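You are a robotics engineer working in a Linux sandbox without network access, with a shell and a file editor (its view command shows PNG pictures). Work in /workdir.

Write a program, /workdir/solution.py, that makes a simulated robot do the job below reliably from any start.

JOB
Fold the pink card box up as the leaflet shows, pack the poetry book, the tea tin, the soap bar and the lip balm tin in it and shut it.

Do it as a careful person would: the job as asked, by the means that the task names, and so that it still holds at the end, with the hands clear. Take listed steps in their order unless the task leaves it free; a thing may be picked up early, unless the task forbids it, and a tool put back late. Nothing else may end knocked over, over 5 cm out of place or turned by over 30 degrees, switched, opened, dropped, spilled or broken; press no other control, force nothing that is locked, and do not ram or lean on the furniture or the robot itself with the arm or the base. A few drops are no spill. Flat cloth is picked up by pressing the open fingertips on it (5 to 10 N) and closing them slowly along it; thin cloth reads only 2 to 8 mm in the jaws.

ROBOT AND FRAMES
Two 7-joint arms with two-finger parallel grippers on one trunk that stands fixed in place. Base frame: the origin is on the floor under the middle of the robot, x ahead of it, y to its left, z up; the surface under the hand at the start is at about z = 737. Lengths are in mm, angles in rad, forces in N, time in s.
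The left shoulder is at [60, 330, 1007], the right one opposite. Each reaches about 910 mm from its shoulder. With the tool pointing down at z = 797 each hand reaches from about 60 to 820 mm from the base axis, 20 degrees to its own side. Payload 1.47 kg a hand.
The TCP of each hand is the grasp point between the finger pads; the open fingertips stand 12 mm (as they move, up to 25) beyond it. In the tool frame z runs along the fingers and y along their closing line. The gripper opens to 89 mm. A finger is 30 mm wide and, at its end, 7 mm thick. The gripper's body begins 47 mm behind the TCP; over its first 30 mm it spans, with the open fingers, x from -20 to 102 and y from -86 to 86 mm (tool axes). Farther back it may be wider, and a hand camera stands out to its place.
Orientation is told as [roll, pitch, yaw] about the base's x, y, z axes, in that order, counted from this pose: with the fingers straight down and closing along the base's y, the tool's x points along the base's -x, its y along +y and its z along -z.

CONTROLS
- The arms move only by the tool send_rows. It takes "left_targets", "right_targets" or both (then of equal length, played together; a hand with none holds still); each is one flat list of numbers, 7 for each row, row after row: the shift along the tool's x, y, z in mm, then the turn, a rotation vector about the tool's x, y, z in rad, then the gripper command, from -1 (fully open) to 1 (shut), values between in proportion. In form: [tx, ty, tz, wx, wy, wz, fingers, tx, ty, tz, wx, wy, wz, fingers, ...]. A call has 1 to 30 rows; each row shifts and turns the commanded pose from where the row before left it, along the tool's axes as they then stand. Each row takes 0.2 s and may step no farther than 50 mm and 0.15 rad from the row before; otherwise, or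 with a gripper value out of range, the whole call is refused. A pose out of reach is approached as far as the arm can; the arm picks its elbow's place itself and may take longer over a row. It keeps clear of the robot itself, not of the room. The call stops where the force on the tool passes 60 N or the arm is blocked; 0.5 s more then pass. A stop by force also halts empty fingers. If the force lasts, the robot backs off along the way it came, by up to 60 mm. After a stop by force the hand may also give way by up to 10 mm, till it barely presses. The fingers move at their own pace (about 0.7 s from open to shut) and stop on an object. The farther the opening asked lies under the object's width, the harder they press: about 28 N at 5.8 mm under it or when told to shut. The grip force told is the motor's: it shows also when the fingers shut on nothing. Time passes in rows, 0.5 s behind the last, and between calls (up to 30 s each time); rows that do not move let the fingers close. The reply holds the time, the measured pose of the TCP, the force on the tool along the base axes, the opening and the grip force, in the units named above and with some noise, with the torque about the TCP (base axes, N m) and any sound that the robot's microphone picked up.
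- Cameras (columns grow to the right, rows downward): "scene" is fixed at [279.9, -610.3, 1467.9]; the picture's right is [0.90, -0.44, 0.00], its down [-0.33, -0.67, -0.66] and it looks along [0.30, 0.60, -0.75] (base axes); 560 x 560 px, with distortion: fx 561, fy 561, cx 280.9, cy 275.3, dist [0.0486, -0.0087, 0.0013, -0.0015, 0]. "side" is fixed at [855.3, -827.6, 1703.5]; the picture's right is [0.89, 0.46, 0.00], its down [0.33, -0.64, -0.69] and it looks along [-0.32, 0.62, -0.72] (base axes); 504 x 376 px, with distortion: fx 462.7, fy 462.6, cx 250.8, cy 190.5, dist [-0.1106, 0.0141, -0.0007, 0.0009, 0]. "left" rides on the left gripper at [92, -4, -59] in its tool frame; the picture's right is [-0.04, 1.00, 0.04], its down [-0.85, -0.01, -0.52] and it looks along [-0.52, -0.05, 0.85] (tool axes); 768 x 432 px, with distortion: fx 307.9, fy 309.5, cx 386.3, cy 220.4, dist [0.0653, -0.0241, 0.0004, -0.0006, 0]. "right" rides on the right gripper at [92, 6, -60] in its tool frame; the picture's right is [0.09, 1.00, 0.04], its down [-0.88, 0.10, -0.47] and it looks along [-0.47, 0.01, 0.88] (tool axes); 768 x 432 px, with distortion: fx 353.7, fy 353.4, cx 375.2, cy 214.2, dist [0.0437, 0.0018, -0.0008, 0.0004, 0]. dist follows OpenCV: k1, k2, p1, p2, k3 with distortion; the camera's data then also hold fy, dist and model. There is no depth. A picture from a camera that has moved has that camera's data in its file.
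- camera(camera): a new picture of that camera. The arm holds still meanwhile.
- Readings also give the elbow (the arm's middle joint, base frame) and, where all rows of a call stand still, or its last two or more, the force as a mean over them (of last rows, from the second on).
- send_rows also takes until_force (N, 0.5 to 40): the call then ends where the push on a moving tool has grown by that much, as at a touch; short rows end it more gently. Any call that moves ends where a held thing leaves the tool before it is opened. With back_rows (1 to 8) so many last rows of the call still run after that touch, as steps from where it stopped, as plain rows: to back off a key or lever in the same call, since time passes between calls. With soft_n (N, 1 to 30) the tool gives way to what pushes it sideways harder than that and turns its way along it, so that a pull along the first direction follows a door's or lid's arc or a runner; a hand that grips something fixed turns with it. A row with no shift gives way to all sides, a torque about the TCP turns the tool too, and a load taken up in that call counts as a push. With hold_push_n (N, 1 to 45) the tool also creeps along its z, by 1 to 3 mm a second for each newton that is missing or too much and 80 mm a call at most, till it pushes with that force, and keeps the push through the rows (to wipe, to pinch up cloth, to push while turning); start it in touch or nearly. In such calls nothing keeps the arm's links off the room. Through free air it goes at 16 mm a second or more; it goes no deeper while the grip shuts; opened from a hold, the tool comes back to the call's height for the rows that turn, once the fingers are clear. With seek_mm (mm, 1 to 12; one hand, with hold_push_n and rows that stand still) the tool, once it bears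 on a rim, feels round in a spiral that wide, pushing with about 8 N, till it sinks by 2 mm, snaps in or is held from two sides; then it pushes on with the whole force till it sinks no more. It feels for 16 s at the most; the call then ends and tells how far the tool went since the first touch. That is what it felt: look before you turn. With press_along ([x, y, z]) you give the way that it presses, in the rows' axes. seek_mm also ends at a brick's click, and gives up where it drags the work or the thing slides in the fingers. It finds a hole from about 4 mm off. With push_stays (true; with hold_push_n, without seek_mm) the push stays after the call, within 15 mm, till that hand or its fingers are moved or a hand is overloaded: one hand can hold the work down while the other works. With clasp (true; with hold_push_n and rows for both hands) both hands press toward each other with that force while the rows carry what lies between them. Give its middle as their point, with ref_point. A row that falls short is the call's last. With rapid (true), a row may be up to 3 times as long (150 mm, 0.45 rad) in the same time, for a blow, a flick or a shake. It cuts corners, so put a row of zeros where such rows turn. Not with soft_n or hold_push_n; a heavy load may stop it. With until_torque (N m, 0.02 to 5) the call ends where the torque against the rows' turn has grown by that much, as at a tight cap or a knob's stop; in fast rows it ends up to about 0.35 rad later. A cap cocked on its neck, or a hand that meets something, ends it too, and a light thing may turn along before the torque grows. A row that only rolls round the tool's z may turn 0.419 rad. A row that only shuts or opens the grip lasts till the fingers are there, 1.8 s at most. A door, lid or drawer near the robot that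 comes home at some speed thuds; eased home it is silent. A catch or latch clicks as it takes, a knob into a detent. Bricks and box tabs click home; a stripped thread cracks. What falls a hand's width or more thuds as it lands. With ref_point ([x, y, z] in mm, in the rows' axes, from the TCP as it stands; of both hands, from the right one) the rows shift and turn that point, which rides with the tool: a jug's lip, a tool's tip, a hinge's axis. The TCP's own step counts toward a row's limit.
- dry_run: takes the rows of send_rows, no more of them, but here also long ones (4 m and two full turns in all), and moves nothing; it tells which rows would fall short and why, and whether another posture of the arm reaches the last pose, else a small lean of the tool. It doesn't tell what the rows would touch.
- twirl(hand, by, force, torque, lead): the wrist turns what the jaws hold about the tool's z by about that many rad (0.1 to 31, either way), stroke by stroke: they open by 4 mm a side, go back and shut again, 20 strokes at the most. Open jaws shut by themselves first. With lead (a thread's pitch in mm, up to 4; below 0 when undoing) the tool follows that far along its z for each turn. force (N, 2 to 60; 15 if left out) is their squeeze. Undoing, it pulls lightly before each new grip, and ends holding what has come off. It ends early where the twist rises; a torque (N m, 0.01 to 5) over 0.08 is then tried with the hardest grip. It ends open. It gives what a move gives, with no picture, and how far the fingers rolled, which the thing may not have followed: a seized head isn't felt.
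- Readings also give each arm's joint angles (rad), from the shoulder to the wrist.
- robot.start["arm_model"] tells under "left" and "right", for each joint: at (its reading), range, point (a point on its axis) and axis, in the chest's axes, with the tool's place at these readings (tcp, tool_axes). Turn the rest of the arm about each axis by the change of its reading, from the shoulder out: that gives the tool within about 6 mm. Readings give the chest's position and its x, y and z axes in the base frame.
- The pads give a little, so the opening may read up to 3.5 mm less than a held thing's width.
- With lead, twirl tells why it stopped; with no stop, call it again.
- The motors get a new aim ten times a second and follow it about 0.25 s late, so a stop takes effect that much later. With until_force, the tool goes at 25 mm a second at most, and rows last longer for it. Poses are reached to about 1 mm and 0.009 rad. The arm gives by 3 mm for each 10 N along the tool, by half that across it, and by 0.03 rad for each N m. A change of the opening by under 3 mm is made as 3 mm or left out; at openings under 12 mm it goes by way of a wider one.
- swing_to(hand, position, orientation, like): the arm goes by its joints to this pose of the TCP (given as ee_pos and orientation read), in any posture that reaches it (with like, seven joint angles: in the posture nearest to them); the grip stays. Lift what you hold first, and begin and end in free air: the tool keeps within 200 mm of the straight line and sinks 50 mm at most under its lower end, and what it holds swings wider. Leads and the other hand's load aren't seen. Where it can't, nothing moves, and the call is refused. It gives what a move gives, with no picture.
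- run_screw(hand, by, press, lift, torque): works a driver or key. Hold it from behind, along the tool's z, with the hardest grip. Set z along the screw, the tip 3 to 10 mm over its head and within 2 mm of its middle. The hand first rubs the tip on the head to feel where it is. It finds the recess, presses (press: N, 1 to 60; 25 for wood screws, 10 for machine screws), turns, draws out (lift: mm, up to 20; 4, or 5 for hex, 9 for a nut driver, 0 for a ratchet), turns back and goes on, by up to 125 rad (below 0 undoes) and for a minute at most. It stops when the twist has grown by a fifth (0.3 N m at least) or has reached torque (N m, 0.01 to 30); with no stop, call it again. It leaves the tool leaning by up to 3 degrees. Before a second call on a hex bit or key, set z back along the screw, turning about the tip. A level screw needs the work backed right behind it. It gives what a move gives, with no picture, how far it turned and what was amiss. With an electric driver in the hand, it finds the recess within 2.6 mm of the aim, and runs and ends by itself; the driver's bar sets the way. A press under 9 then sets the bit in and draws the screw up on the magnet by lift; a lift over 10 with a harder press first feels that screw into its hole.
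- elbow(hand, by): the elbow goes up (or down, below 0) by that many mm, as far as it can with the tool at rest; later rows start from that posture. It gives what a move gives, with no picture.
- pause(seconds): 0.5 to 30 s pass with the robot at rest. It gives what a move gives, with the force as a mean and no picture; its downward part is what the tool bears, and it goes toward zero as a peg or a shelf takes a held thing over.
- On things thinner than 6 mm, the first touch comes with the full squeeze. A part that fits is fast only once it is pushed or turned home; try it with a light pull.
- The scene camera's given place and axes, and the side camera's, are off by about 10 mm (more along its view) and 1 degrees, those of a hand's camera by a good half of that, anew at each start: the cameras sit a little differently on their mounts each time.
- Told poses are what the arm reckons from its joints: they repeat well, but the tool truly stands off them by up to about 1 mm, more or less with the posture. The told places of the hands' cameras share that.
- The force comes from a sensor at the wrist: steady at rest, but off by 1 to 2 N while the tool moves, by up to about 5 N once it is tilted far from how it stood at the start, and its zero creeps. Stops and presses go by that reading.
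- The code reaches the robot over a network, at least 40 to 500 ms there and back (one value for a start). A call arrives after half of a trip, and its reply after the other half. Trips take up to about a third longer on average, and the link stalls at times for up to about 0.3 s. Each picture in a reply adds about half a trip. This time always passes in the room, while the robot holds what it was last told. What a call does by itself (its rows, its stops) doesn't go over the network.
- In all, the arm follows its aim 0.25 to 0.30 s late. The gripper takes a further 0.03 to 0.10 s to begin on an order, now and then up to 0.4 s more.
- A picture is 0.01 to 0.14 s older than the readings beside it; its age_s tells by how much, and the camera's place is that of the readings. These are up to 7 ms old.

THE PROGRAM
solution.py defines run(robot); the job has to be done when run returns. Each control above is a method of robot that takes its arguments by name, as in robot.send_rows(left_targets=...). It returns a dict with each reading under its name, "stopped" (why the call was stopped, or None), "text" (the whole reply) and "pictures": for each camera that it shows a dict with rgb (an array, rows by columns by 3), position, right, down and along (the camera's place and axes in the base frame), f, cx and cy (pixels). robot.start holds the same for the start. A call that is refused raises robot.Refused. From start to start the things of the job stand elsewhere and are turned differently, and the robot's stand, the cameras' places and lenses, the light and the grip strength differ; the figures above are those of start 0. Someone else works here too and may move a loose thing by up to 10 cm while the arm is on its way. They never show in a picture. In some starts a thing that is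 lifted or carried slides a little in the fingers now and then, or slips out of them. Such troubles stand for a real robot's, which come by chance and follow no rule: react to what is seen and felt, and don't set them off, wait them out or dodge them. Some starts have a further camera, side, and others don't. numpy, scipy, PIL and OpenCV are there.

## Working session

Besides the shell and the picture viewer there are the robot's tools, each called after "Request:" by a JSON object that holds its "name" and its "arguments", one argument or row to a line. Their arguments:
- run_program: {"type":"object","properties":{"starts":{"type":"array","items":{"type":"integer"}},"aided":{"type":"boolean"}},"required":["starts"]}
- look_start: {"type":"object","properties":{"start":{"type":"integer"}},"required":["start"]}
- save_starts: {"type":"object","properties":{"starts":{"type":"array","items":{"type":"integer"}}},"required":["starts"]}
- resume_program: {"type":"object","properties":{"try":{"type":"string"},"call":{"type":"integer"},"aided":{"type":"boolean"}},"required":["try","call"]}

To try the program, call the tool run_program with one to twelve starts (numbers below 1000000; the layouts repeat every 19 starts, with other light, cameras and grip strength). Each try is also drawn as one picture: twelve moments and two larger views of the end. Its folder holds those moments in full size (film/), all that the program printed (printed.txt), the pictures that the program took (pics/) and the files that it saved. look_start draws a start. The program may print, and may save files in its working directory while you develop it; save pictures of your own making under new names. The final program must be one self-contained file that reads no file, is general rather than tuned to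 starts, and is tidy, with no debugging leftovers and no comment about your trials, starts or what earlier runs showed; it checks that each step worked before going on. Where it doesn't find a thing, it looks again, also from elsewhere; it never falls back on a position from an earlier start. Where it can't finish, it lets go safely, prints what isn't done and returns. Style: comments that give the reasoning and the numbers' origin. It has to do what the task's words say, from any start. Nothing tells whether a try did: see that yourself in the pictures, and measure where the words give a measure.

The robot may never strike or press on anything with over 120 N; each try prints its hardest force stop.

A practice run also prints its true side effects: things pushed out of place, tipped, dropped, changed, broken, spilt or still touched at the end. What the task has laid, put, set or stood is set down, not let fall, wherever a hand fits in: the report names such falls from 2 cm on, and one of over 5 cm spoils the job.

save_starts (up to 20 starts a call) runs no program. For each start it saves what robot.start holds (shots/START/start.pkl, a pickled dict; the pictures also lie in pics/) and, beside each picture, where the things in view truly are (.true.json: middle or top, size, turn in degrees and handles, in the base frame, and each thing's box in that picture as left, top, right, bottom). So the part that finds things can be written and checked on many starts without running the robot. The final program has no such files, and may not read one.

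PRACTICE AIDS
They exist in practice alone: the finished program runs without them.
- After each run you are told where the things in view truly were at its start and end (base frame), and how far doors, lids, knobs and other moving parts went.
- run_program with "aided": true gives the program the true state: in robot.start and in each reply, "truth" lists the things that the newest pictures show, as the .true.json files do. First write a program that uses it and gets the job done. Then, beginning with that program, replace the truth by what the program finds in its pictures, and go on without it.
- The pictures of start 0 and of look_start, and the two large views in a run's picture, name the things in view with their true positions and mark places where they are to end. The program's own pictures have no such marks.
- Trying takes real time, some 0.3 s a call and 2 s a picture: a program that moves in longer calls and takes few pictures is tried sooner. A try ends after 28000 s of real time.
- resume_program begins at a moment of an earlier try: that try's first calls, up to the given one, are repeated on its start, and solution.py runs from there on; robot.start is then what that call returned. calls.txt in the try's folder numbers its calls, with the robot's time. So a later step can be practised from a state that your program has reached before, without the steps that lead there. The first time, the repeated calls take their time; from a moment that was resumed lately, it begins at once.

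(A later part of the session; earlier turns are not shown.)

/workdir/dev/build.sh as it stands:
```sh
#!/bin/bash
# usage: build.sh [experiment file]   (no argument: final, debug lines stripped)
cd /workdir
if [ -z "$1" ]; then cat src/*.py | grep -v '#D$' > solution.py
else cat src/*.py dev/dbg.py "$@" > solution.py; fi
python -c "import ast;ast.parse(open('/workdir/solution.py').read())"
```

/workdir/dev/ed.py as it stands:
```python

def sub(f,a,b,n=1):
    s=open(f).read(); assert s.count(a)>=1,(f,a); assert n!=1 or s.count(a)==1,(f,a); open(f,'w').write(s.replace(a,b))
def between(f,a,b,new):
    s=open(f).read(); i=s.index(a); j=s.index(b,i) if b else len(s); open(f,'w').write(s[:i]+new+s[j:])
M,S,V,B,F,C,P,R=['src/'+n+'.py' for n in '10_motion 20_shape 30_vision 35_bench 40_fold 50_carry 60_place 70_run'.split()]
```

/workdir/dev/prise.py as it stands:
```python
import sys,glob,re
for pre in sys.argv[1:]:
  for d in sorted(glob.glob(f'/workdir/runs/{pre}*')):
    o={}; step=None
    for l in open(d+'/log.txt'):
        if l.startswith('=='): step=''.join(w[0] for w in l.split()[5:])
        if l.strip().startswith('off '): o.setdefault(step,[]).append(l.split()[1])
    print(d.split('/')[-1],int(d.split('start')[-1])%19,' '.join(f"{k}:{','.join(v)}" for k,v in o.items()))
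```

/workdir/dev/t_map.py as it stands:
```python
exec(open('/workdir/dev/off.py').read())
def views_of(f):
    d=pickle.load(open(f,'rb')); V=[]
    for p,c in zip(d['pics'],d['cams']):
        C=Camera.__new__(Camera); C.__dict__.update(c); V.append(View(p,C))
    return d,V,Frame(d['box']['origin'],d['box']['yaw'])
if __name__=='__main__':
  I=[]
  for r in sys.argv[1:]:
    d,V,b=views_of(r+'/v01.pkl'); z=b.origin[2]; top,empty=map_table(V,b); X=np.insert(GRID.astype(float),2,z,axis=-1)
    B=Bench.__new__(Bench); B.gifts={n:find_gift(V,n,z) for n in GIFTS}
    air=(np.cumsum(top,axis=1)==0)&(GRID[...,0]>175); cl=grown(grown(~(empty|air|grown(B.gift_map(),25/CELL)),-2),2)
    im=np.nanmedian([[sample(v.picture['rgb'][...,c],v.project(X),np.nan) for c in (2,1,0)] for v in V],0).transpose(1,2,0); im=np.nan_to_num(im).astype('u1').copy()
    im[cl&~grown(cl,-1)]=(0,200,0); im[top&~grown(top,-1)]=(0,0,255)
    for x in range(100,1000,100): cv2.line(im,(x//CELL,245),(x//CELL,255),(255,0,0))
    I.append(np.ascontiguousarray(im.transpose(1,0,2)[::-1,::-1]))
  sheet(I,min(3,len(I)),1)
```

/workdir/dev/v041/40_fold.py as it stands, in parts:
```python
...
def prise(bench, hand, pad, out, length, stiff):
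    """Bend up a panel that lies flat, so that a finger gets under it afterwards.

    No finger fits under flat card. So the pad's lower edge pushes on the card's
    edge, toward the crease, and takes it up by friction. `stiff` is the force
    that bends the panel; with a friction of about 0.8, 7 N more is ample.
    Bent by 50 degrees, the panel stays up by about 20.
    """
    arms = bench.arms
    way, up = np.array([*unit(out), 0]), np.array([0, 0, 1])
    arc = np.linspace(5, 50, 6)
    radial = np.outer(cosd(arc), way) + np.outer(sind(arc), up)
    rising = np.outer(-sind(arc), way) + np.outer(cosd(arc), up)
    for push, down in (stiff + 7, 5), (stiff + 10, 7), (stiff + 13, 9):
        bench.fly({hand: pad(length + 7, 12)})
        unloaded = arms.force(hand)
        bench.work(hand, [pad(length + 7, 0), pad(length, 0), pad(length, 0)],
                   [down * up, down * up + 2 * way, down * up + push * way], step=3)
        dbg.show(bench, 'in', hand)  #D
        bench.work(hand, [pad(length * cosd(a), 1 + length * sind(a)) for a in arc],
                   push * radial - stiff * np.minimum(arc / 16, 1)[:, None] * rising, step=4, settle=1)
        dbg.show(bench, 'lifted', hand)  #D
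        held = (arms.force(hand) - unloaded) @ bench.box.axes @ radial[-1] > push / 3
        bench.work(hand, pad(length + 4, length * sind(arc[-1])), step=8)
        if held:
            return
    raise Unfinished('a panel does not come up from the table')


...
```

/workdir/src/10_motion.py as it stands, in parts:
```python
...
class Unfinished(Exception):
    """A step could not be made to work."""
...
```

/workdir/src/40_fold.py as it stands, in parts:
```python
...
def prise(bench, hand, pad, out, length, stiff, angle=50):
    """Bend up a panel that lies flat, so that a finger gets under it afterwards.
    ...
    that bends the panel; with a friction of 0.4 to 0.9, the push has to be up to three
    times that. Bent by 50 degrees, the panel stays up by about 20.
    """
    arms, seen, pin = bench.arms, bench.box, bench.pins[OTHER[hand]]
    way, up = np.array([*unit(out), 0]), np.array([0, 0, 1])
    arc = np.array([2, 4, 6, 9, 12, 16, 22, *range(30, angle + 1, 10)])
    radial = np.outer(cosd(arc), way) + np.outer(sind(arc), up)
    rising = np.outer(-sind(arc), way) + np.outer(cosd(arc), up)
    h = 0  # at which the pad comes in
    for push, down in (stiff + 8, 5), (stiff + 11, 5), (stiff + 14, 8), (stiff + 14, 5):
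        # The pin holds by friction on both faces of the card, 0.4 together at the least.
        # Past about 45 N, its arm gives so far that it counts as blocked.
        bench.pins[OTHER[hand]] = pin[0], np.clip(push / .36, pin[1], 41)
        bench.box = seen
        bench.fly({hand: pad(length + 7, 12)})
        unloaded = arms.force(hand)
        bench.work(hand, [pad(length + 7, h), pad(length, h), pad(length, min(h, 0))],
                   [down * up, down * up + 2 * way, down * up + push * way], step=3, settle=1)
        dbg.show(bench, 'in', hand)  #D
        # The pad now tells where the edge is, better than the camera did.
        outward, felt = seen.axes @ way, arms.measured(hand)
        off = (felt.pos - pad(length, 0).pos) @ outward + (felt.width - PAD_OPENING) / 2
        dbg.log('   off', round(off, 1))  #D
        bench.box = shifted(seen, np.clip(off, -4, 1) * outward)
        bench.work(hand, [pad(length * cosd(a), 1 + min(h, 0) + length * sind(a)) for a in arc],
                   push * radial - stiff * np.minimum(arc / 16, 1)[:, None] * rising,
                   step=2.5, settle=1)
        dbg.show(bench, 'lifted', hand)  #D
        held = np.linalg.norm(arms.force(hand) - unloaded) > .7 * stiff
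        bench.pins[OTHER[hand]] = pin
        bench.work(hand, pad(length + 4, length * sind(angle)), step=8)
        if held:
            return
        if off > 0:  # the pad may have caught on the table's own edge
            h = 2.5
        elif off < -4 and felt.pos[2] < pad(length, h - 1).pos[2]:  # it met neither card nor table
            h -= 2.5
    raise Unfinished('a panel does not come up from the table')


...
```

```bash
cd /workdir && cut -c1-170 runs/062_*/log.txt; sed -n '/fold the front wall up/,$p' runs/057_start1067/log.txt | cut -c1-170 | head -8
```

```text
== [0] 427s fold the front wall up
[3] in l tip[ 20.1 -136.2 1. ] F[ -5.4 -23.3 16. ] w36.8 LBE=88 LFE=88 RBE=88 RFE=88 RS=86 box[-0.8 0.3 1. ] -83 0
   off 7.9
[4] lifted l tip[ 18.2 -101.5 41.1] F[ 0.9 -0.2 0.3] w32.4 box[-0.9 0.3 1. ] -83 0
[7] in l tip[ 19.1 -134.4 2.4] F[ -8. -24.4 21.6] w37.2 box[-0.9 -0.7 1. ] -83 0
   off 6.3
[8] lifted l tip[ 17.2 -101.2 40. ] F[ 0.9 -0.1 0.2] w32.4 box[-1. -0.7 1. ] -83 0
[11] in l tip[ 16.9 -135.5 1.1] F[ -7.6 -28.1 17.9] w38.0 box[-1. -1.7 1. ] -83 0
   off 7.8
[12] lifted l tip[ 16.2 -100.2 39.9] F[ 0.6 -0.1 0.6] w32.4 box[-0.2 -1.8 1. ] -83 0
  fly miss {'left': 1.8}
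[17] in l tip[ 19.6 -134.4 2.4] F[ -9.6 -27.7 22. ] w36.8 box[-1.2 -2.6 1. ] -83 0
   off 6.1
[18] lifted l tip[ 18.4 -101.6 40.2] F[ 0.8 -0.1 0.2] w31.6 box[-0.3 -2.8 1. ] -83 0
TROUBLE a panel does not come up from the table
  fly miss {'left': 2.3, 'right': 1.5}
[26] seen v01 1.00 err[-0.8 0.2] 0.1
WRONG ['front wall', 'wall top']
[30] press r tip[42.8 13.2 6.4] F[-0.2 -0.4 26.1] w0.0 box[ 0.8 -0.2 1. ] -83 0
[31] seen v02 0.98 err[-1.9 0.5] 0.2
[34] in l tip[ 18.5 -133.5 0.5] F[ -5.4 -19.3 11.5] w35.6 box[ 1.9 -0.5 1. ] -83 0
   off 4.9
[35] lifted l tip[ 17.4 -101.7 42.1] F[0.7 0.3 0.3] w32.0 box[1.9 0.5 1. ] -83 0
[38] in l tip[ 18.3 -132.8 2.3] F[ -7.5 -21.7 17.5] w36.4 box[ 1.8 -1.5 1. ] -83 0
   off 4.5
[39] lifted l tip[ 17. -101.3 40.7] F[ 0.6 -0.1 0.3] w32.4 box[ 1.8 -0.5 1. ] -83 0
  fly miss {'left': 1.8}
[44] in l tip[ 18.8 -133.5 0.8] F[ -7.4 -24.2 19.2] w36.0 box[ 1.8 -1.5 1. ] -83 0
   off 4.9
[45] lifted l tip[ 18.5 -101.1 39.2] F[ 0.7 -0.1 -0.1] w31.6 box[ 1.7 -1.5 1. ] -83 0
[48] in l tip[ 19.9 -131.5 2.6] F[ -6.6 -21.5 17.2] w36.0 box[ 1.7 -2.5 1. ] -83 0
   off 3.0
[49] lifted l tip[ 19.8 -106.8 42.4] F[ -2.8 -14. 14.1] w34.4 IW=18 WT=40 box[ 1.7 -1.5 1. ] -83 0
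[55] step4 l tip[-17.6 -19. 78.1] F[ 1.5 -1.2 2.7] w32.0 FW=85 IW=11 LS=86 WT=32 box[1.9 0.5 1. ] -83 0
[58] seen v03 1.00 err[-0.8 0.3] -0.2
== [58] 577s roll the inner wall in
[62] rolled l tip[-19.4 -24.9 18.7] F[ 0.1 6.9 11.4] w0.0 FW=90 IW=56 LFE=91 LS=91 RFE=92 RS=91 WT=99 box[-0.2 -0.2 1. ] -83 0
[64] press l tip[-20.9 -18.5 4.7] F[-0.1 4.2 18.5] w0.0 IW=58 LFE=90 RFE=90 box[-0.2 -0.2 1. ] -83 0
  fly miss {'right': 2.6}
[71] pinch g22.9 r tip[ 59.5 -53.5 8.5] F[0. 0. 0.5] w9.6 IW=109 WT=72 box[ 0.6 -1.3 1. ] -84 0
  fly miss {'left': 2.1}
[78] pinch g27.9 l tip[-60.4 -52.8 9.1] F[-0.6 -0.9 3.3] w9.2 box[-0.5 -2.1 1. ] -83 0
  [83] TEXT heard: click, click
[83] press r tip[ 60.4 -50.9 46.4] F[-1.2 3.1 26.5] w0.0 IW=84 WT=95 box[ 0.4 -3.3 5. ] -83 4
[89] seen v04 1.00 err[-0.6 0.7] -0.1
STATE BW=0 FW=89 IW=84 LBE=88 LFE=90 LLW=0 LS=90 L=-0 RBE=88 RFE=90 RLW=0 RS=90 WT=95
== [193] 431s fold the front wall up
[196] in l tip[ 19.5 -122.3 2.2] F[-0.2 0.1 0.4] w31.9 LBE=88 box[-0.6 -0.3 -1.6] -85 0
   off -7.6
[197] lifted l tip[ 19.6 -106.8 38.6] F[0.1 0.4 0.4] w31.9 box[-0.7 -5.3 -1.6] -85 0
[200] in l tip[ 19.7 -120.3 2.8] F[0.2 0.3 0.3] w31.9 box[-0.7 -5.3 -1.6] -85 0
   off -9.4
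[201] lifted l tip[ 18.7 -106. 38.3] F[ 0.3 -0.1 0.2] w31.9 box[-0.7 -9.3 -1.6] -85 0
  [204] TEXT stopped in row 15 (right hand): the arm was blocked; the commanded pose is now the measured one
```

```bash
cd /workdir && python - <<'EOF'
exec(open('/workdir/dev/ed.py').read())
sub(F,"    h = 0  # at which the pad comes in\n","    skim = 5  # the force with which the finger is to bear on the table as it comes in\n")
sub(F,'''[pad(length + 7, h), pad(length, h), pad(length, min(h, 0))],
                   [down * up, down * up + 2 * way, down * up + push * way], step=3, settle=1)''','''[pad(length + 7, 0), pad(length, 0), pad(length, 0)],
                   [skim * up, skim * up + 2 * way, max(skim, down) * up + push * way],
                   step=3, settle=1)''')
sub(F,"1 + min(h, 0) + length","1 + length")
between(F,"        if off > 0:","    raise Unfinished('a panel",'''        if off > 0:  # the pad may have caught on the table's own edge
            skim = -3
        elif off < -4:  # it has passed over the card
            skim = min(skim + 6, 12)
''')
EOF
dev/build.sh dev/resume.py; cat dev/t_plan.py
```

```text
exec(open('/workdir/dev/t_map.py').read().split('if __name__')[0])
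I=[]
for f in sys.argv[1:]:
    if '040_' in f: s,b,cams,V=load(f[14:18])
    else: d,V,b=views_of(f+'/v01.pkl')
    z=b.origin[2]
    B=Bench.__new__(Bench); B.box=b; B.bends={}; B.taken=-SIDE_U; B.table=Frame([0,0,z],0); B.top,empty=map_table(V,b); B.gifts={n:find_gift(V,n,z) for n in GIFTS}
    air=(np.cumsum(B.top,axis=1)==0)&(GRID[...,0]>175); B.clutter=grown(grown(~(empty|air|grown(B.gift_map(),25/CELL)),-2),2)
    t0=time.time(); goal,lead=choose_place(B); way,sw=plan_slide(B,goal); zone=sw|patch_of(goal.base(FOLDING_ROOM))
    im=np.zeros((*GRID.shape[:2],3),'u1'); im[B.top]=160; im[zone]+=np.uint8([0,50,0]); im[B.clutter]=(0,0,110); im[B.clutter&zone]=(0,0,255); im[B.gift_map()]=(255,0,0)
    pl=lambda P,c,cl=True:cv2.polylines(im,[cell(P).astype('i4')],cl,c); pl(b.base(BLANK),(255,0,255)); pl(goal.base(BLANK),(255,255,255)); o=''
    holds=lambda *a:True
    def set_down(B,n,grip,g,fl): pl([B.gifts[n].middle,g.middle],(0,255,255)); pl(rectangle(*g),(0,255,255)); B.gifts[n]=g; return True
    for n,g in list(B.gifts.items()):
        hit=zone[patch_of(rectangle(*g))].any(); gr=choose_grip(B,n,not hit); pl([g.middle,g.middle+90*unit(gr.heading)],(0,0,0))
        if hit: park(B,n,gr,zone)
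        o+=f" {n[0]}:{gr.hand[0]}{gr.lean or ''}{'P' if hit else '' if fits_for_packing(n,g,gr) else '!'}"
    while not B.lies_at(goal):
        way,sw=plan_slide(B,goal); way=[x for x in way if abs(wrap(x.yaw-way[0].yaw))<=65]; n0=len(way); H,way=choose_holds(B,way); ap=min((notch_pose(x,H['left'],0).pos-notch_pose(x,H['right'],0).pos)[1] for x in way); o+=f' |{len(way)}/{n0} a{ap:.0f} c{np.count_nonzero(sw&B.clutter)}{B.gifts_in(sw) or ""}'
        for h in HANDS:
            Ps=[notch_pose(x,H[h],0) for x in way]; pl([p.pos for p in Ps],(0,128,255) if h=='left' else (255,255,0),False)
            o+=f" {'F' if H[h].notch==FRONT_NOTCH else 'B'}{max(B.strain(h,p) for p in Ps):.0f}"
        B.box=way[-1]
    print(f[14:18],goal.origin[:2],lead,o,round(time.time()-t0,1))
    I.append(np.ascontiguousarray(im.transpose(1,0,2)[::-1,::-1][40:310,60:440]))
sheet(I,4,1)
```

Request:
{"name": "resume_program", "arguments": {
  "try": "059_start1085",
  "call": 191,
  "aided": true
}}

```text
start 1085: the program ran to its end; ended at 538 s after 49 calls; force stops 0; side effects: none; picture: runs/063_start1085/film.png
truly, at the start (base frame, mm): pink card box middle [437.0, 129.0, 751.0], turned -78.0 degrees; poetry book middle [642.0, 313.0, 758.0], turned -55.0 degrees; pink card box inside top [439.0, 129.0, 753.0], turned -78.0 degrees; tea tin middle [487.0, 374.0, 759.0], turned -73.0 degrees; soap bar middle [357.0, -180.0, 759.0], turned -139.0 degrees; lip balm tin middle [524.0, -132.0, 758.0], turned -84.0 degrees; pink card box right side middle [464.0, 4.0, 751.0], turned to 0.0 degrees (shut 90.0, open 0.0); pink card box right back ear middle [537.0, 19.0, 751.0], turned to 0.0 degrees (shut 90.0, open 0.0); pink card box right front ear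 middle [387.0, -12.0, 751.0], turned to -0.0 degrees (shut 90.0, open 0.0); pink card box left side middle [411.0, 255.0, 751.0], turned to 0.0 degrees (shut 90.0, open 0.0); pink card box left front ear middle [335.0, 238.0, 751.0], turned to -0.0 degrees (shut 90.0, open 0.0); pink card box left back ear middle [484.0, 270.0, 751.0], turned to 0.0 degrees (shut 90.0, open 0.0); pink card box right lid wing middle [607.0, 45.0, 751.0], turned to 0.0 degrees (shut 90.0, open 0.0); pink card box front wall middle [363.0, 113.0, 751.0], turned to -0.0 degrees (shut 90.0, open 0.0); pink card box wall top middle [339.0, 108.0, 751.0], turned to -0.0 degrees (shut 90.0, open 0.0); pink card box back wall middle [511.0, 145.0, 751.0], turned to -0.0 degrees (shut 90.0, open 0.0)
truly, at the end (base frame, mm): pink card box middle [413.0, 70.0, 751.0], turned -83.0 degrees; poetry book middle [642.0, 313.0, 758.0], turned -55.0 degrees; pink card box inside top [415.0, 71.0, 753.0], turned -83.0 degrees; tea tin middle [487.0, 374.0, 759.0], turned -73.0 degrees; soap bar middle [357.0, -180.0, 759.0], turned -139.0 degrees; lip balm tin middle [525.0, -141.0, 758.0], turned -85.0 degrees; pink card box left side middle [401.0, 176.0, 773.0], turned to 90.6 degrees (shut 90.0, open 0.0); pink card box right side middle [425.0, -35.0, 773.0], turned to 90.6 degrees (shut 90.0, open 0.0); pink card box left back ear middle [455.0, 158.0, 772.0], turned to 87.6 degrees (shut 90.0, open 0.0); pink card box right back ear middle [474.0, -5.0, 772.0], turned to 87.6 degrees (shut 90.0, open 0.0); pink card box left front ear middle [353.0, 143.0, 772.0], turned to 89.6 degrees (shut 90.0, open 0.0); pink card box right front ear middle [371.0, -14.0, 772.0], turned to 89.6 degrees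 (shut 90.0, open 0.0); pink card box right lid wing middle [574.0, -29.0, 751.0], turned to 0.0 degrees (shut 90.0, open 0.0); pink card box left lid wing middle [547.0, 204.0, 751.0], turned to 0.0 degrees (shut 90.0, open 0.0); pink card box wall top middle [362.0, 65.0, 794.0], turned to 93.2 degrees (shut 90.0, open 0.0); pink card box inner wall middle [366.0, 65.0, 773.0], turned to 85.8 degrees (shut 90.0, open 0.0)
truly, parts that move: pink card box right side turns from 90 (shut) to 0 (open) degrees: 0 at the start, 0 to 90.7 on the way, 90.6 at the end; pink card box right back ear turns from 90 (shut) to 0 (open) degrees: 0 at the start, 0 to 87.7 on the way, 87.6 at the end; pink card box right front ear turns from 90 (shut) to 0 (open) degrees: -0 at the start, -0 to 91.5 on the way, 89.6 at the end; pink card box left side turns from 90 (shut) to 0 (open) degrees: 0 at the start, 0 to 90.7 on the way, 90.6 at the end; pink card box left front ear turns from 90 (shut) to 0 (open) degrees: -0 at the start, -0 to 91.3 on the way, 89.6 at the end; pink card box left back ear turns from 90 (shut) to 0 (open) degrees: 0 at the start, 0 to 87.7 on the way, 87.6 at the end; pink card box right lid wing turns from 90 (shut) to 0 (open) degrees: 0 at the start, 0 to 0 on the way, 0 at the end; pink card box front wall turns from 90 (shut) to 0 (open) degrees: -0 at the start, -0 to 90.7 on the way, 89.3 at the end
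```

```bash
cd /workdir && cut -c1-170 runs/063_*/log.txt | head -30
```

```text
== [0] 427s fold the front wall up
[3] in l tip[ 20.1 -136.2 1. ] F[ -3.8 -23.5 13.3] w36.4 LBE=88 LFE=88 RBE=88 RFE=88 RS=86 box[-0.8 0.3 1. ] -83 0
   off 7.8
[4] lifted l tip[ 18.1 -101.2 40.9] F[ 0.7 -0.3 0.2] w32.0 box[-0.9 0.3 1. ] -83 0
[7] in l tip[ 20.8 -127.8 3.6] F[ -2.7 -13.5 15.1] w34.8 box[-0.9 -0.7 1. ] -83 0
   off -1.0
[8] lifted l tip[ 20.6 -106.4 43.3] F[ 1.1 -13.2 12.8] w34.8 IW=16 WT=44 box[-0.9 -1.6 1. ] -83 0
[14] step4 l tip[-18.7 -18.2 78.5] F[ 0.6 -1.1 3.4] w32.4 FW=86 IW=9 LS=86 RFE=89 WT=33 box[-0.8 -0.6 1. ] -83 0
  fly miss {'left': 2.0}
[19] seen v01 1.00 err[-0.3 -0.3] -0.2
== [19] 475s roll the inner wall in
  [20] elbow left -130 z1264 j[ 0.4 -0.6  0.8  2.8  0.1  0.7  2.6] 478.3
  [21] TEXT left hand out of reach, approached as far as the arm can: row 1
  [21] elbow left -85 z1280 j[ 0.6 -0.6  0.5  2.8 -0.1  0.7  2.8] 479.6
[24] rolled l tip[-20.2 -24.7 18.3] F[ 0.4 7.1 10.1] w0.0 FW=90 IW=56 LFE=91 LS=91 RFE=92 RS=91 WT=99 box[0.3 0.3 1. ] -83 0
[26] press l tip[-21.7 -18.4 4.9] F[ 1.6 3. 19.2] w0.0 IW=58 LFE=90 RFE=90 box[0.3 0.3 1. ] -83 0
[31] pinch g20.4 r tip[ 59.5 -50.4 9.6] F[-0.8 3.2 0.4] w15.6 FW=89 IW=98 WT=74 box[ 0.2 -0.7 1. ] -84 0
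  fly miss {'left': 1.6}
[38] pinch g27.4 l tip[-59.5 -52.4 9.2] F[-0.9 -0.5 3.2] w9.2 IW=108 WT=72 box[ 0.1 -1.7 1. ] -83 0
  [43] TEXT heard: click, click
[43] press r tip[ 60.6 -48.5 46.8] F[-1.6 3.6 25.2] w0.0 IW=87 WT=92 box[ 0.1 -1.7 3. ] -83 2
[49] seen v02 1.00 err[-1. -0.3] 0.1
STATE BW=0 FW=89 IW=86 LBE=88 LFE=90 LLW=0 LS=91 L=-0 RBE=88 RFE=90 RLW=0 RS=91 WT=93
```

```bash
cd /workdir
dev/build.sh dev/none.py
```

```text
(no output)
```

Request:
{"name": "run_program", "arguments": {
  "starts": [1067,1087,1088,1092,1093,1094,1098,1099,1090,1105],
  "aided": true
}}

```text
start 1067: the program ran to its end; ended at 1078 s after 465 calls; force stops 0; side effects: none; picture: runs/064_start1067/film.png
truly, at the start (base frame, mm): pink card box middle [594.0, -76.0, 743.0], turned -86.0 degrees; poetry book middle [645.0, -257.0, 750.0], turned -92.0 degrees; pink card box inside top [596.0, -76.0, 745.0], turned -86.0 degrees; tea tin middle [439.0, 213.0, 751.0], turned 22.0 degrees; soap bar middle [557.0, -270.0, 751.0], turned -61.0 degrees; lip balm tin middle [581.0, 238.0, 751.0], turned 17.0 degrees; pink card box left front ear middle [507.0, 46.0, 743.0], turned to -0.0 degrees (shut 90.0, open 0.0); pink card box right front ear middle [525.0, -209.0, 743.0], turned to -0.0 degrees (shut 90.0, open 0.0); pink card box left side middle [585.0, 52.0, 743.0], turned to 0.0 degrees (shut 90.0, open 0.0); pink card box inner wall middle [469.0, -85.0, 743.0], turned to -0.0 degrees (shut 90.0, open 0.0); pink card box right side middle [603.0, -204.0, 743.0], turned to 0.0 degrees (shut 90.0, open 0.0); pink card box wall top middle [494.0, -83.0, 743.0], turned to -0.0 degrees (shut 90.0, open 0.0); pink card box front wall middle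 [518.0, -81.0, 743.0], turned to -0.0 degrees (shut 90.0, open 0.0); pink card box left back ear middle [660.0, 57.0, 743.0], turned to 0.0 degrees (shut 90.0, open 0.0); pink card box right back ear middle [678.0, -198.0, 743.0], turned to 0.0 degrees (shut 90.0, open 0.0); pink card box back wall middle [670.0, -70.0, 743.0], turned to -0.0 degrees (shut 90.0, open 0.0)
truly, at the end (base frame, mm): pink card box middle [454.0, -55.0, 743.0], turned -92.0 degrees; pink card box inside top [455.0, -55.0, 745.0], turned -92.0 degrees; tea tin middle [459.0, -30.0, 754.0], turned -92.0 degrees; lip balm tin middle [456.0, -120.0, 754.0], turned -70.0 degrees; pink card box left lid wing middle [461.0, 46.0, 771.0], turned to 94.3 degrees (shut 90.0, open 0.0); pink card box right lid wing middle [455.0, -156.0, 771.0], turned to 93.2 degrees (shut 90.0, open 0.0); pink card box left side middle [457.0, 52.0, 765.0], turned to 90.1 degrees (shut 90.0, open 0.0); pink card box right side middle [451.0, -161.0, 765.0], turned to 89.9 degrees (shut 90.0, open 0.0); pink card box left back ear middle [507.0, 26.0, 765.0], turned to 89.3 degrees (shut 90.0, open 0.0); pink card box left front ear middle [405.0, 26.0, 765.0], turned to 89.5 degrees (shut 90.0, open 0.0); pink card box lid middle [461.0, -55.0, 787.0], turned to 92.6 degrees (shut 90.0, open 0.0); pink card box back wall middle [509.0, -56.0, 765.0], turned to 87.0 degrees (shut 90.0, open 0.0); pink card box wall top middle [403.0, -53.0, 786.0], turned to 94.8 degrees (shut 90.0, open 0.0); pink card box lid flap middle [411.0, -53.0, 770.0], turned to 86.7 degrees (shut 90.0, open 0.0); pink card box inner wall middle [406.0, -53.0, 765.0], turned to 84.2 degrees (shut 90.0, open 0.0); pink card box front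 wall middle [399.0, -53.0, 765.0], turned to 89.4 degrees (shut 90.0, open 0.0)
truly, parts that move: pink card box left front ear turns from 90 (shut) to 0 (open) degrees: -0 at the start, -53 to 153.5 on the way, 89.5 at the end; pink card box right front ear turns from 90 (shut) to 0 (open) degrees: -0 at the start, -40.9 to 153.5 on the way, 89.5 at the end; pink card box left side turns from 90 (shut) to 0 (open) degrees: 0 at the start, 0 to 152.8 on the way, 90.1 at the end; pink card box inner wall turns from 90 (shut) to 0 (open) degrees: -0 at the start, -1.9 to 108.3 on the way, 84.2 at the end; pink card box right side turns from 90 (shut) to 0 (open) degrees: 0 at the start, 0 to 149.6 on the way, 89.9 at the end; pink card box wall top turns from 90 (shut) to 0 (open) degrees: -0 at the start, -2.2 to 98.7 on the way, 94.8 at the end; pink card box front wall turns from 90 (shut) to 0 (open) degrees: -0 at the start, -0.2 to 90.7 on the way, 89.4 at the end; pink card box left back ear turns from 90 (shut) to 0 (open) degrees: 0 at the start, -52.9 to 151.8 on the way, 89.3 at the end
The box is folded, packed and shut.

start 1087: the program ran to its end; ended at 931 s after 410 calls; force stops 0; side effects: none; picture: runs/064_start1087/film.png
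truly, at the start (base frame, mm): pink card box middle [435.0, 70.0, 736.0], turned -113.0 degrees; poetry book middle [458.0, -167.0, 743.0], turned -122.0 degrees; pink card box inside top [436.0, 69.0, 738.0], turned -113.0 degrees; tea tin middle [408.0, 299.0, 744.0], turned 49.0 degrees; soap bar middle [575.0, -262.0, 744.0], turned 122.0 degrees; lip balm tin middle [287.0, 251.0, 744.0], turned 115.0 degrees; pink card box right back ear middle [455.0, -77.0, 736.0], turned to 0.0 degrees (shut 90.0, open 0.0); pink card box right lid wing middle [527.0, -96.0, 736.0], turned to 0.0 degrees (shut 90.0, open 0.0); pink card box right side middle [385.0, -48.0, 736.0], turned to 0.0 degrees (shut 90.0, open 0.0); pink card box left front ear middle [412.0, 218.0, 736.0], turned to -0.0 degrees (shut 90.0, open 0.0); small bulb middle [442.0, -377.0, 759.0], turned -86.0 degrees; lamp stem middle [568.0, -367.0, 794.0], turned -86.0 degrees; battery middle [486.0, -373.0, 752.0], turned -86.0 degrees; pink card box left side middle [484.0, 188.0, 736.0], turned to 0.0 degrees (shut 90.0, open 0.0); battery middle [524.0, -371.0, 752.0], turned -86.0 degrees; parts board middle [505.0, -372.0, 744.0], turned -86.0 degrees
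truly, at the end (base frame, mm): pink card box middle [398.0, 29.0, 736.0], turned -89.0 degrees; poetry book middle [405.0, 5.0, 746.0], turned -89.0 degrees; pink card box inside top [400.0, 29.0, 738.0], turned -89.0 degrees; tea tin middle [405.0, 51.0, 747.0], turned -89.0 degrees; soap bar middle [403.0, 97.0, 747.0], turned -89.0 degrees; lip balm tin middle [404.0, -43.0, 747.0], turned 48.0 degrees; pink card box right lid wing middle [405.0, -72.0, 764.0], turned to 92.2 degrees (shut 90.0, open 0.0); pink card box left lid wing middle [401.0, 131.0, 764.0], turned to 91.2 degrees (shut 90.0, open 0.0); pink card box right side middle [400.0, -77.0, 758.0], turned to 90.6 degrees (shut 90.0, open 0.0); pink card box left side middle [396.0, 136.0, 758.0], turned to 90.2 degrees (shut 90.0, open 0.0); pink card box right back ear middle [450.0, -52.0, 757.0], turned to 89.4 degrees (shut 90.0, open 0.0); pink card box left back ear middle [448.0, 112.0, 758.0], turned to 89.3 degrees (shut 90.0, open 0.0); pink card box right front ear middle [348.0, -51.0, 757.0], turned to 89.6 degrees (shut 90.0, open 0.0); pink card box left front ear middle [346.0, 108.0, 758.0], turned to 89.5 degrees (shut 90.0, open 0.0); pink card box lid middle [405.0, 29.0, 779.0], turned to 93.1 degrees (shut 90.0, open 0.0); pink card box wall top middle [347.0, 28.0, 779.0], turned to 94.8 degrees (shut 90.0, open 0.0)
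truly, parts that move: pink card box right back ear turns from 90 (shut) to 0 (open) degrees: 0 at the start, -48.5 to 152.4 on the way, 89.4 at the end; pink card box right lid wing turns from 90 (shut) to 0 (open) degrees: 0 at the start, 0 to 158.1 on the way, 92.2 at the end; pink card box right side turns from 90 (shut) to 0 (open) degrees: 0 at the start, 0 to 151.6 on the way, 90.6 at the end; pink card box left front ear turns from 90 (shut) to 0 (open) degrees: -0 at the start, -54.9 to 154.5 on the way, 89.5 at the end; pink card box left side turns from 90 (shut) to 0 (open) degrees: 0 at the start, 0 to 153.4 on the way, 90.2 at the end; pink card box inner wall turns from 90 (shut) to 0 (open) degrees: -0 at the start, -0 to 108.4 on the way, 84.3 at the end; pink card box wall top turns from 90 (shut) to 0 (open) degrees: -0 at the start, -0 to 98.6 on the way, 94.8 at the end; pink card box front wall turns from 90 (shut) to 0 (open) degrees: -0 at the start, -0 to 90.6 on the way, 89.4 at the end
The box is folded, packed and shut.

start 1088: the program ran to its end; ended at 892 s after 397 calls; force stops 0; side effects: none; picture: runs/064_start1088/film.png
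truly, at the start (base frame, mm): pink card box middle [409.0, 73.0, 742.0], turned -75.0 degrees; poetry book middle [432.0, -162.0, 748.0], turned 66.0 degrees; pink card box inside top [411.0, 73.0, 743.0], turned -75.0 degrees; tea tin middle [550.0, 352.0, 749.0], turned -125.0 degrees; soap bar middle [542.0, -181.0, 749.0], turned -103.0 degrees; lip balm tin middle [395.0, 289.0, 749.0], turned 175.0 degrees; pink card box left back ear middle [449.0, 215.0, 742.0], turned to 0.0 degrees (shut 90.0, open 0.0); pink card box left lid wing middle [523.0, 224.0, 742.0], turned to 0.0 degrees (shut 90.0, open 0.0); pink card box left side middle [377.0, 197.0, 742.0], turned to 0.0 degrees (shut 90.0, open 0.0); pink card box right side middle [442.0, -51.0, 742.0], turned to 0.0 degrees (shut 90.0, open 0.0); pink card box left front ear middle [301.0, 177.0, 742.0], turned to -0.0 degrees (shut 90.0, open 0.0); pink card box right front ear middle [366.0, -71.0, 742.0], turned to -0.0 degrees (shut 90.0, open 0.0); pink card box right back ear middle [514.0, -32.0, 742.0], turned to 0.0 degrees (shut 90.0, open 0.0); pink card box back wall middle [482.0, 92.0, 742.0], turned to -0.0 degrees (shut 90.0, open 0.0); pink card box lid middle [551.0, 110.0, 742.0], turned to -0.0 degrees (shut 90.0, open 0.0); small bulb middle [484.0, -325.0, 765.0], turned -135.0 degrees
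truly, at the end (base frame, mm): pink card box middle [407.0, 59.0, 742.0], turned -84.0 degrees; poetry book middle [414.0, 36.0, 751.0], turned 96.0 degrees; pink card box inside top [409.0, 59.0, 743.0], turned -84.0 degrees; tea tin middle [413.0, 81.0, 752.0], turned 96.0 degrees; soap bar middle [402.0, 125.0, 752.0], turned 96.0 degrees; lip balm tin middle [419.0, -7.0, 752.0], turned 96.0 degrees; pink card box left lid wing middle [401.0, 161.0, 769.0], turned to 91.4 degrees (shut 90.0, open 0.0); pink card box right lid wing middle [423.0, -41.0, 769.0], turned to 93.2 degrees (shut 90.0, open 0.0); pink card box right side middle [419.0, -47.0, 763.0], turned to 89.8 degrees (shut 90.0, open 0.0); pink card box left side middle [396.0, 165.0, 763.0], turned to 90.4 degrees (shut 90.0, open 0.0); pink card box left back ear middle [449.0, 146.0, 763.0], turned to 89.4 degrees (shut 90.0, open 0.0); pink card box right back ear middle [467.0, -17.0, 763.0], turned to 89.3 degrees (shut 90.0, open 0.0); pink card box right front ear middle [365.0, -25.0, 763.0], turned to 89.5 degrees (shut 90.0, open 0.0); pink card box left front ear middle [348.0, 132.0, 763.0], turned to 89.6 degrees (shut 90.0, open 0.0); pink card box lid middle [414.0, 60.0, 785.0], turned to 93.0 degrees (shut 90.0, open 0.0); pink card box back wall middle [462.0, 65.0, 763.0], turned to 87.0 degrees (shut 90.0, open 0.0)
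truly, parts that move: pink card box left back ear turns from 90 (shut) to 0 (open) degrees: 0 at the start, -63 to 152.8 on the way, 89.4 at the end; pink card box left lid wing turns from 90 (shut) to 0 (open) degrees: 0 at the start, 0 to 155.3 on the way, 91.4 at the end; pink card box left side turns from 90 (shut) to 0 (open) degrees: 0 at the start, 0 to 155.8 on the way, 90.4 at the end; pink card box right side turns from 90 (shut) to 0 (open) degrees: 0 at the start, 0 to 150.8 on the way, 89.8 at the end; pink card box left front ear turns from 90 (shut) to 0 (open) degrees: -0 at the start, -63 to 154.4 on the way, 89.6 at the end; pink card box right front ear turns from 90 (shut) to 0 (open) degrees: -0 at the start, -45.6 to 154.4 on the way, 89.5 at the end; pink card box right back ear turns from 90 (shut) to 0 (open) degrees: 0 at the start, -45.6 to 151.3 on the way, 89.3 at the end; pink card box back wall turns from 90 (shut) to 0 (open) degrees: -0 at the start, -0 to 90.6 on the way, 87 at the end
The box is folded, packed and shut.

start 1092: the program ran to its end; ended at 851 s after 392 calls; force stops 0; side effects: none; picture: runs/064_start1092/film.png
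truly, at the start (base frame, mm): pink card box middle [478.0, 36.0, 751.0], turned -98.0 degrees; poetry book middle [620.0, -207.0, 757.0], turned -53.0 degrees; pink card box inside top [479.0, 36.0, 752.0], turned -98.0 degrees; tea tin middle [326.0, 286.0, 759.0], turned -152.0 degrees; soap bar middle [502.0, 250.0, 758.0], turned -95.0 degrees; lip balm tin middle [502.0, -308.0, 759.0], turned -51.0 degrees; pink card box left front ear middle [418.0, 173.0, 751.0], turned to -0.0 degrees (shut 90.0, open 0.0); pink card box left side middle [495.0, 163.0, 751.0], turned to 0.0 degrees (shut 90.0, open 0.0); pink card box left back ear middle [569.0, 152.0, 751.0], turned to 0.0 degrees (shut 90.0, open 0.0); pink card box front wall middle [403.0, 46.0, 751.0], turned to -0.0 degrees (shut 90.0, open 0.0); pink card box wall top middle [378.0, 49.0, 751.0], turned to -0.0 degrees (shut 90.0, open 0.0); pink card box left lid wing middle [641.0, 132.0, 751.0], turned to 0.0 degrees (shut 90.0, open 0.0); pink card box inner wall middle [354.0, 53.0, 751.0], turned to -0.0 degrees (shut 90.0, open 0.0); pink card box right front ear middle [383.0, -81.0, 751.0], turned to -0.0 degrees (shut 90.0, open 0.0); pink card box right side middle [461.0, -91.0, 751.0], turned to 0.0 degrees (shut 90.0, open 0.0); pink card box back wall middle [553.0, 26.0, 751.0], turned to -0.0 degrees (shut 90.0, open 0.0)
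truly, at the end (base frame, mm): pink card box middle [398.0, 34.0, 751.0], turned -90.0 degrees; poetry book middle [402.0, 13.0, 760.0], turned 91.0 degrees; pink card box inside top [400.0, 34.0, 752.0], turned -90.0 degrees; tea tin middle [403.0, 56.0, 762.0], turned 90.0 degrees; soap bar middle [401.0, 102.0, 761.0], turned 90.0 degrees; lip balm tin middle [402.0, -30.0, 762.0], turned 36.0 degrees; pink card box right lid wing middle [404.0, -68.0, 779.0], turned to 91.7 degrees (shut 90.0, open 0.0); pink card box left lid wing middle [402.0, 135.0, 779.0], turned to 92.6 degrees (shut 90.0, open 0.0); pink card box right side middle [399.0, -72.0, 773.0], turned to 90.5 degrees (shut 90.0, open 0.0); pink card box left side middle [397.0, 140.0, 773.0], turned to 90.1 degrees (shut 90.0, open 0.0); pink card box right back ear middle [450.0, -48.0, 772.0], turned to 89.4 degrees (shut 90.0, open 0.0); pink card box left back ear middle [449.0, 116.0, 772.0], turned to 89.3 degrees (shut 90.0, open 0.0); pink card box right front ear middle [348.0, -46.0, 772.0], turned to 89.6 degrees (shut 90.0, open 0.0); pink card box left front ear middle [347.0, 113.0, 772.0], turned to 89.5 degrees (shut 90.0, open 0.0); pink card box lid middle [405.0, 34.0, 794.0], turned to 93.0 degrees (shut 90.0, open 0.0); pink card box wall top middle [347.0, 34.0, 794.0], turned to 90.3 degrees (shut 90.0, open 0.0)
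truly, parts that move: pink card box left front ear turns from 90 (shut) to 0 (open) degrees: -0 at the start, -55.5 to 153.2 on the way, 89.5 at the end; pink card box left side turns from 90 (shut) to 0 (open) degrees: 0 at the start, 0 to 153.6 on the way, 90.1 at the end; pink card box left back ear turns from 90 (shut) to 0 (open) degrees: 0 at the start, -55.5 to 153.3 on the way, 89.3 at the end; pink card box front wall turns from 90 (shut) to 0 (open) degrees: -0 at the start, -0 to 90.7 on the way, 89.3 at the end; pink card box wall top turns from 90 (shut) to 0 (open) degrees: -0 at the start, -0 to 98.8 on the way, 90.3 at the end; pink card box left lid wing turns from 90 (shut) to 0 (open) degrees: 0 at the start, 0 to 157.5 on the way, 92.6 at the end; pink card box inner wall turns from 90 (shut) to 0 (open) degrees: -0 at the start, -0.2 to 108.8 on the way, 88.7 at the end; pink card box right front ear turns from 90 (shut) to 0 (open) degrees: -0 at the start, -51.8 to 153.4 on the way, 89.6 at the end
The box is folded, packed and shut.

start 1093: the program ran to its end; ended at 905 s after 431 calls; force stops 0; side effects: none; picture: runs/064_start1093/film.png
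truly, at the start (base frame, mm): pink card box middle [476.0, 27.0, 748.0], turned -80.0 degrees; poetry book middle [620.0, -189.0, 755.0], turned -19.0 degrees; pink card box inside top [477.0, 27.0, 749.0], turned -80.0 degrees; tea tin middle [485.0, -224.0, 755.0], turned -85.0 degrees; soap bar middle [416.0, 203.0, 755.0], turned -104.0 degrees; lip balm tin middle [603.0, 267.0, 755.0], turned -87.0 degrees; pink card box right front ear middle [421.0, -113.0, 748.0], turned to -0.0 degrees (shut 90.0, open 0.0); pink card box right side middle [498.0, -99.0, 748.0], turned to 0.0 degrees (shut 90.0, open 0.0); pink card box right back ear middle [572.0, -86.0, 748.0], turned to 0.0 degrees (shut 90.0, open 0.0); pink card box front wall middle [401.0, 14.0, 748.0], turned to -0.0 degrees (shut 90.0, open 0.0); pink card box wall top middle [376.0, 9.0, 748.0], turned to -0.0 degrees (shut 90.0, open 0.0); pink card box inner wall middle [352.0, 5.0, 748.0], turned to -0.0 degrees (shut 90.0, open 0.0); battery cover middle [425.0, -412.0, 756.0], turned -127.0 degrees; pink card box left side middle [453.0, 153.0, 748.0], turned to 0.0 degrees (shut 90.0, open 0.0); pink card box left front ear middle [377.0, 139.0, 748.0], turned to -0.0 degrees (shut 90.0, open 0.0); pink card box left back ear middle [527.0, 166.0, 748.0], turned to 0.0 degrees (shut 90.0, open 0.0)
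truly, at the end (base frame, mm): pink card box middle [383.0, -11.0, 748.0], turned -89.0 degrees; tea tin middle [389.0, 11.0, 758.0], turned 91.0 degrees; soap bar middle [386.0, 55.0, 758.0], turned 91.0 degrees; lip balm tin middle [387.0, -78.0, 758.0], turned -163.0 degrees; pink card box right lid wing middle [389.0, -112.0, 775.0], turned to 92.0 degrees (shut 90.0, open 0.0); pink card box left lid wing middle [386.0, 90.0, 775.0], turned to 92.6 degrees (shut 90.0, open 0.0); pink card box right side middle [385.0, -117.0, 769.0], turned to 90.3 degrees (shut 90.0, open 0.0); pink card box left side middle [381.0, 95.0, 769.0], turned to 91.0 degrees (shut 90.0, open 0.0); pink card box left back ear middle [432.0, 72.0, 769.0], turned to 89.4 degrees (shut 90.0, open 0.0); pink card box left front ear middle [330.0, 67.0, 769.0], turned to 89.6 degrees (shut 90.0, open 0.0); pink card box lid middle [390.0, -11.0, 791.0], turned to 92.7 degrees (shut 90.0, open 0.0); pink card box back wall middle [438.0, -10.0, 769.0], turned to 87.0 degrees (shut 90.0, open 0.0); pink card box wall top middle [332.0, -12.0, 790.0], turned to 94.8 degrees (shut 90.0, open 0.0); pink card box lid flap middle [340.0, -12.0, 774.0], turned to 86.6 degrees (shut 90.0, open 0.0); pink card box inner wall middle [336.0, -12.0, 769.0], turned to 84.2 degrees (shut 90.0, open 0.0); pink card box front wall middle [328.0, -12.0, 769.0], turned to 89.4 degrees (shut 90.0, open 0.0)
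truly, parts that move: pink card box right front ear turns from 90 (shut) to 0 (open) degrees: -0 at the start, -52.9 to 153.5 on the way, 89.6 at the end; pink card box right side turns from 90 (shut) to 0 (open) degrees: 0 at the start, 0 to 152.8 on the way, 90.3 at the end; pink card box right back ear turns from 90 (shut) to 0 (open) degrees: 0 at the start, -52.8 to 152.2 on the way, 89.4 at the end; pink card box front wall turns from 90 (shut) to 0 (open) degrees: -0 at the start, -0 to 90.7 on the way, 89.4 at the end; pink card box wall top turns from 90 (shut) to 0 (open) degrees: -0 at the start, -1.6 to 99.1 on the way, 94.8 at the end; pink card box inner wall turns from 90 (shut) to 0 (open) degrees: -0 at the start, -1.2 to 108.5 on the way, 84.2 at the end; pink card box left side turns from 90 (shut) to 0 (open) degrees: 0 at the start, 0 to 152.8 on the way, 91 at the end; pink card box left front ear turns from 90 (shut) to 0 (open) degrees: -0 at the start, -52.9 to 152.7 on the way, 89.6 at the end
The box is folded, packed and shut.

start 1094: the program ran to its end; ended at 857 s after 389 calls; force stops 0; side effects: none; picture: runs/064_start1094/film.png
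truly, at the start (base frame, mm): pink card box middle [459.0, 39.0, 740.0], turned -91.0 degrees; poetry book middle [505.0, -176.0, 747.0], turned 66.0 degrees; pink card box inside top [460.0, 39.0, 741.0], turned -91.0 degrees; tea tin middle [407.0, 315.0, 747.0], turned 174.0 degrees; soap bar middle [350.0, -180.0, 747.0], turned -43.0 degrees; lip balm tin middle [560.0, 272.0, 747.0], turned 173.0 degrees; pink card box left side middle [461.0, 167.0, 740.0], turned to 0.0 degrees (shut 90.0, open 0.0); pink card box left front ear middle [384.0, 168.0, 740.0], turned to -0.0 degrees (shut 90.0, open 0.0); pink card box right side middle [456.0, -89.0, 740.0], turned to 0.0 degrees (shut 90.0, open 0.0); pink card box right front ear middle [378.0, -88.0, 740.0], turned to -0.0 degrees (shut 90.0, open 0.0); pink card box left back ear middle [536.0, 165.0, 740.0], turned to 0.0 degrees (shut 90.0, open 0.0); pink card box right back ear middle [531.0, -91.0, 740.0], turned to 0.0 degrees (shut 90.0, open 0.0); pink card box right lid wing middle [605.0, -82.0, 740.0], turned to 0.0 degrees (shut 90.0, open 0.0); pink card box left lid wing middle [610.0, 153.0, 740.0], turned to 0.0 degrees (shut 90.0, open 0.0); pink card box front wall middle [383.0, 40.0, 740.0], turned to -0.0 degrees (shut 90.0, open 0.0); pink card box back wall middle [534.0, 37.0, 740.0], turned to -0.0 degrees (shut 90.0, open 0.0)
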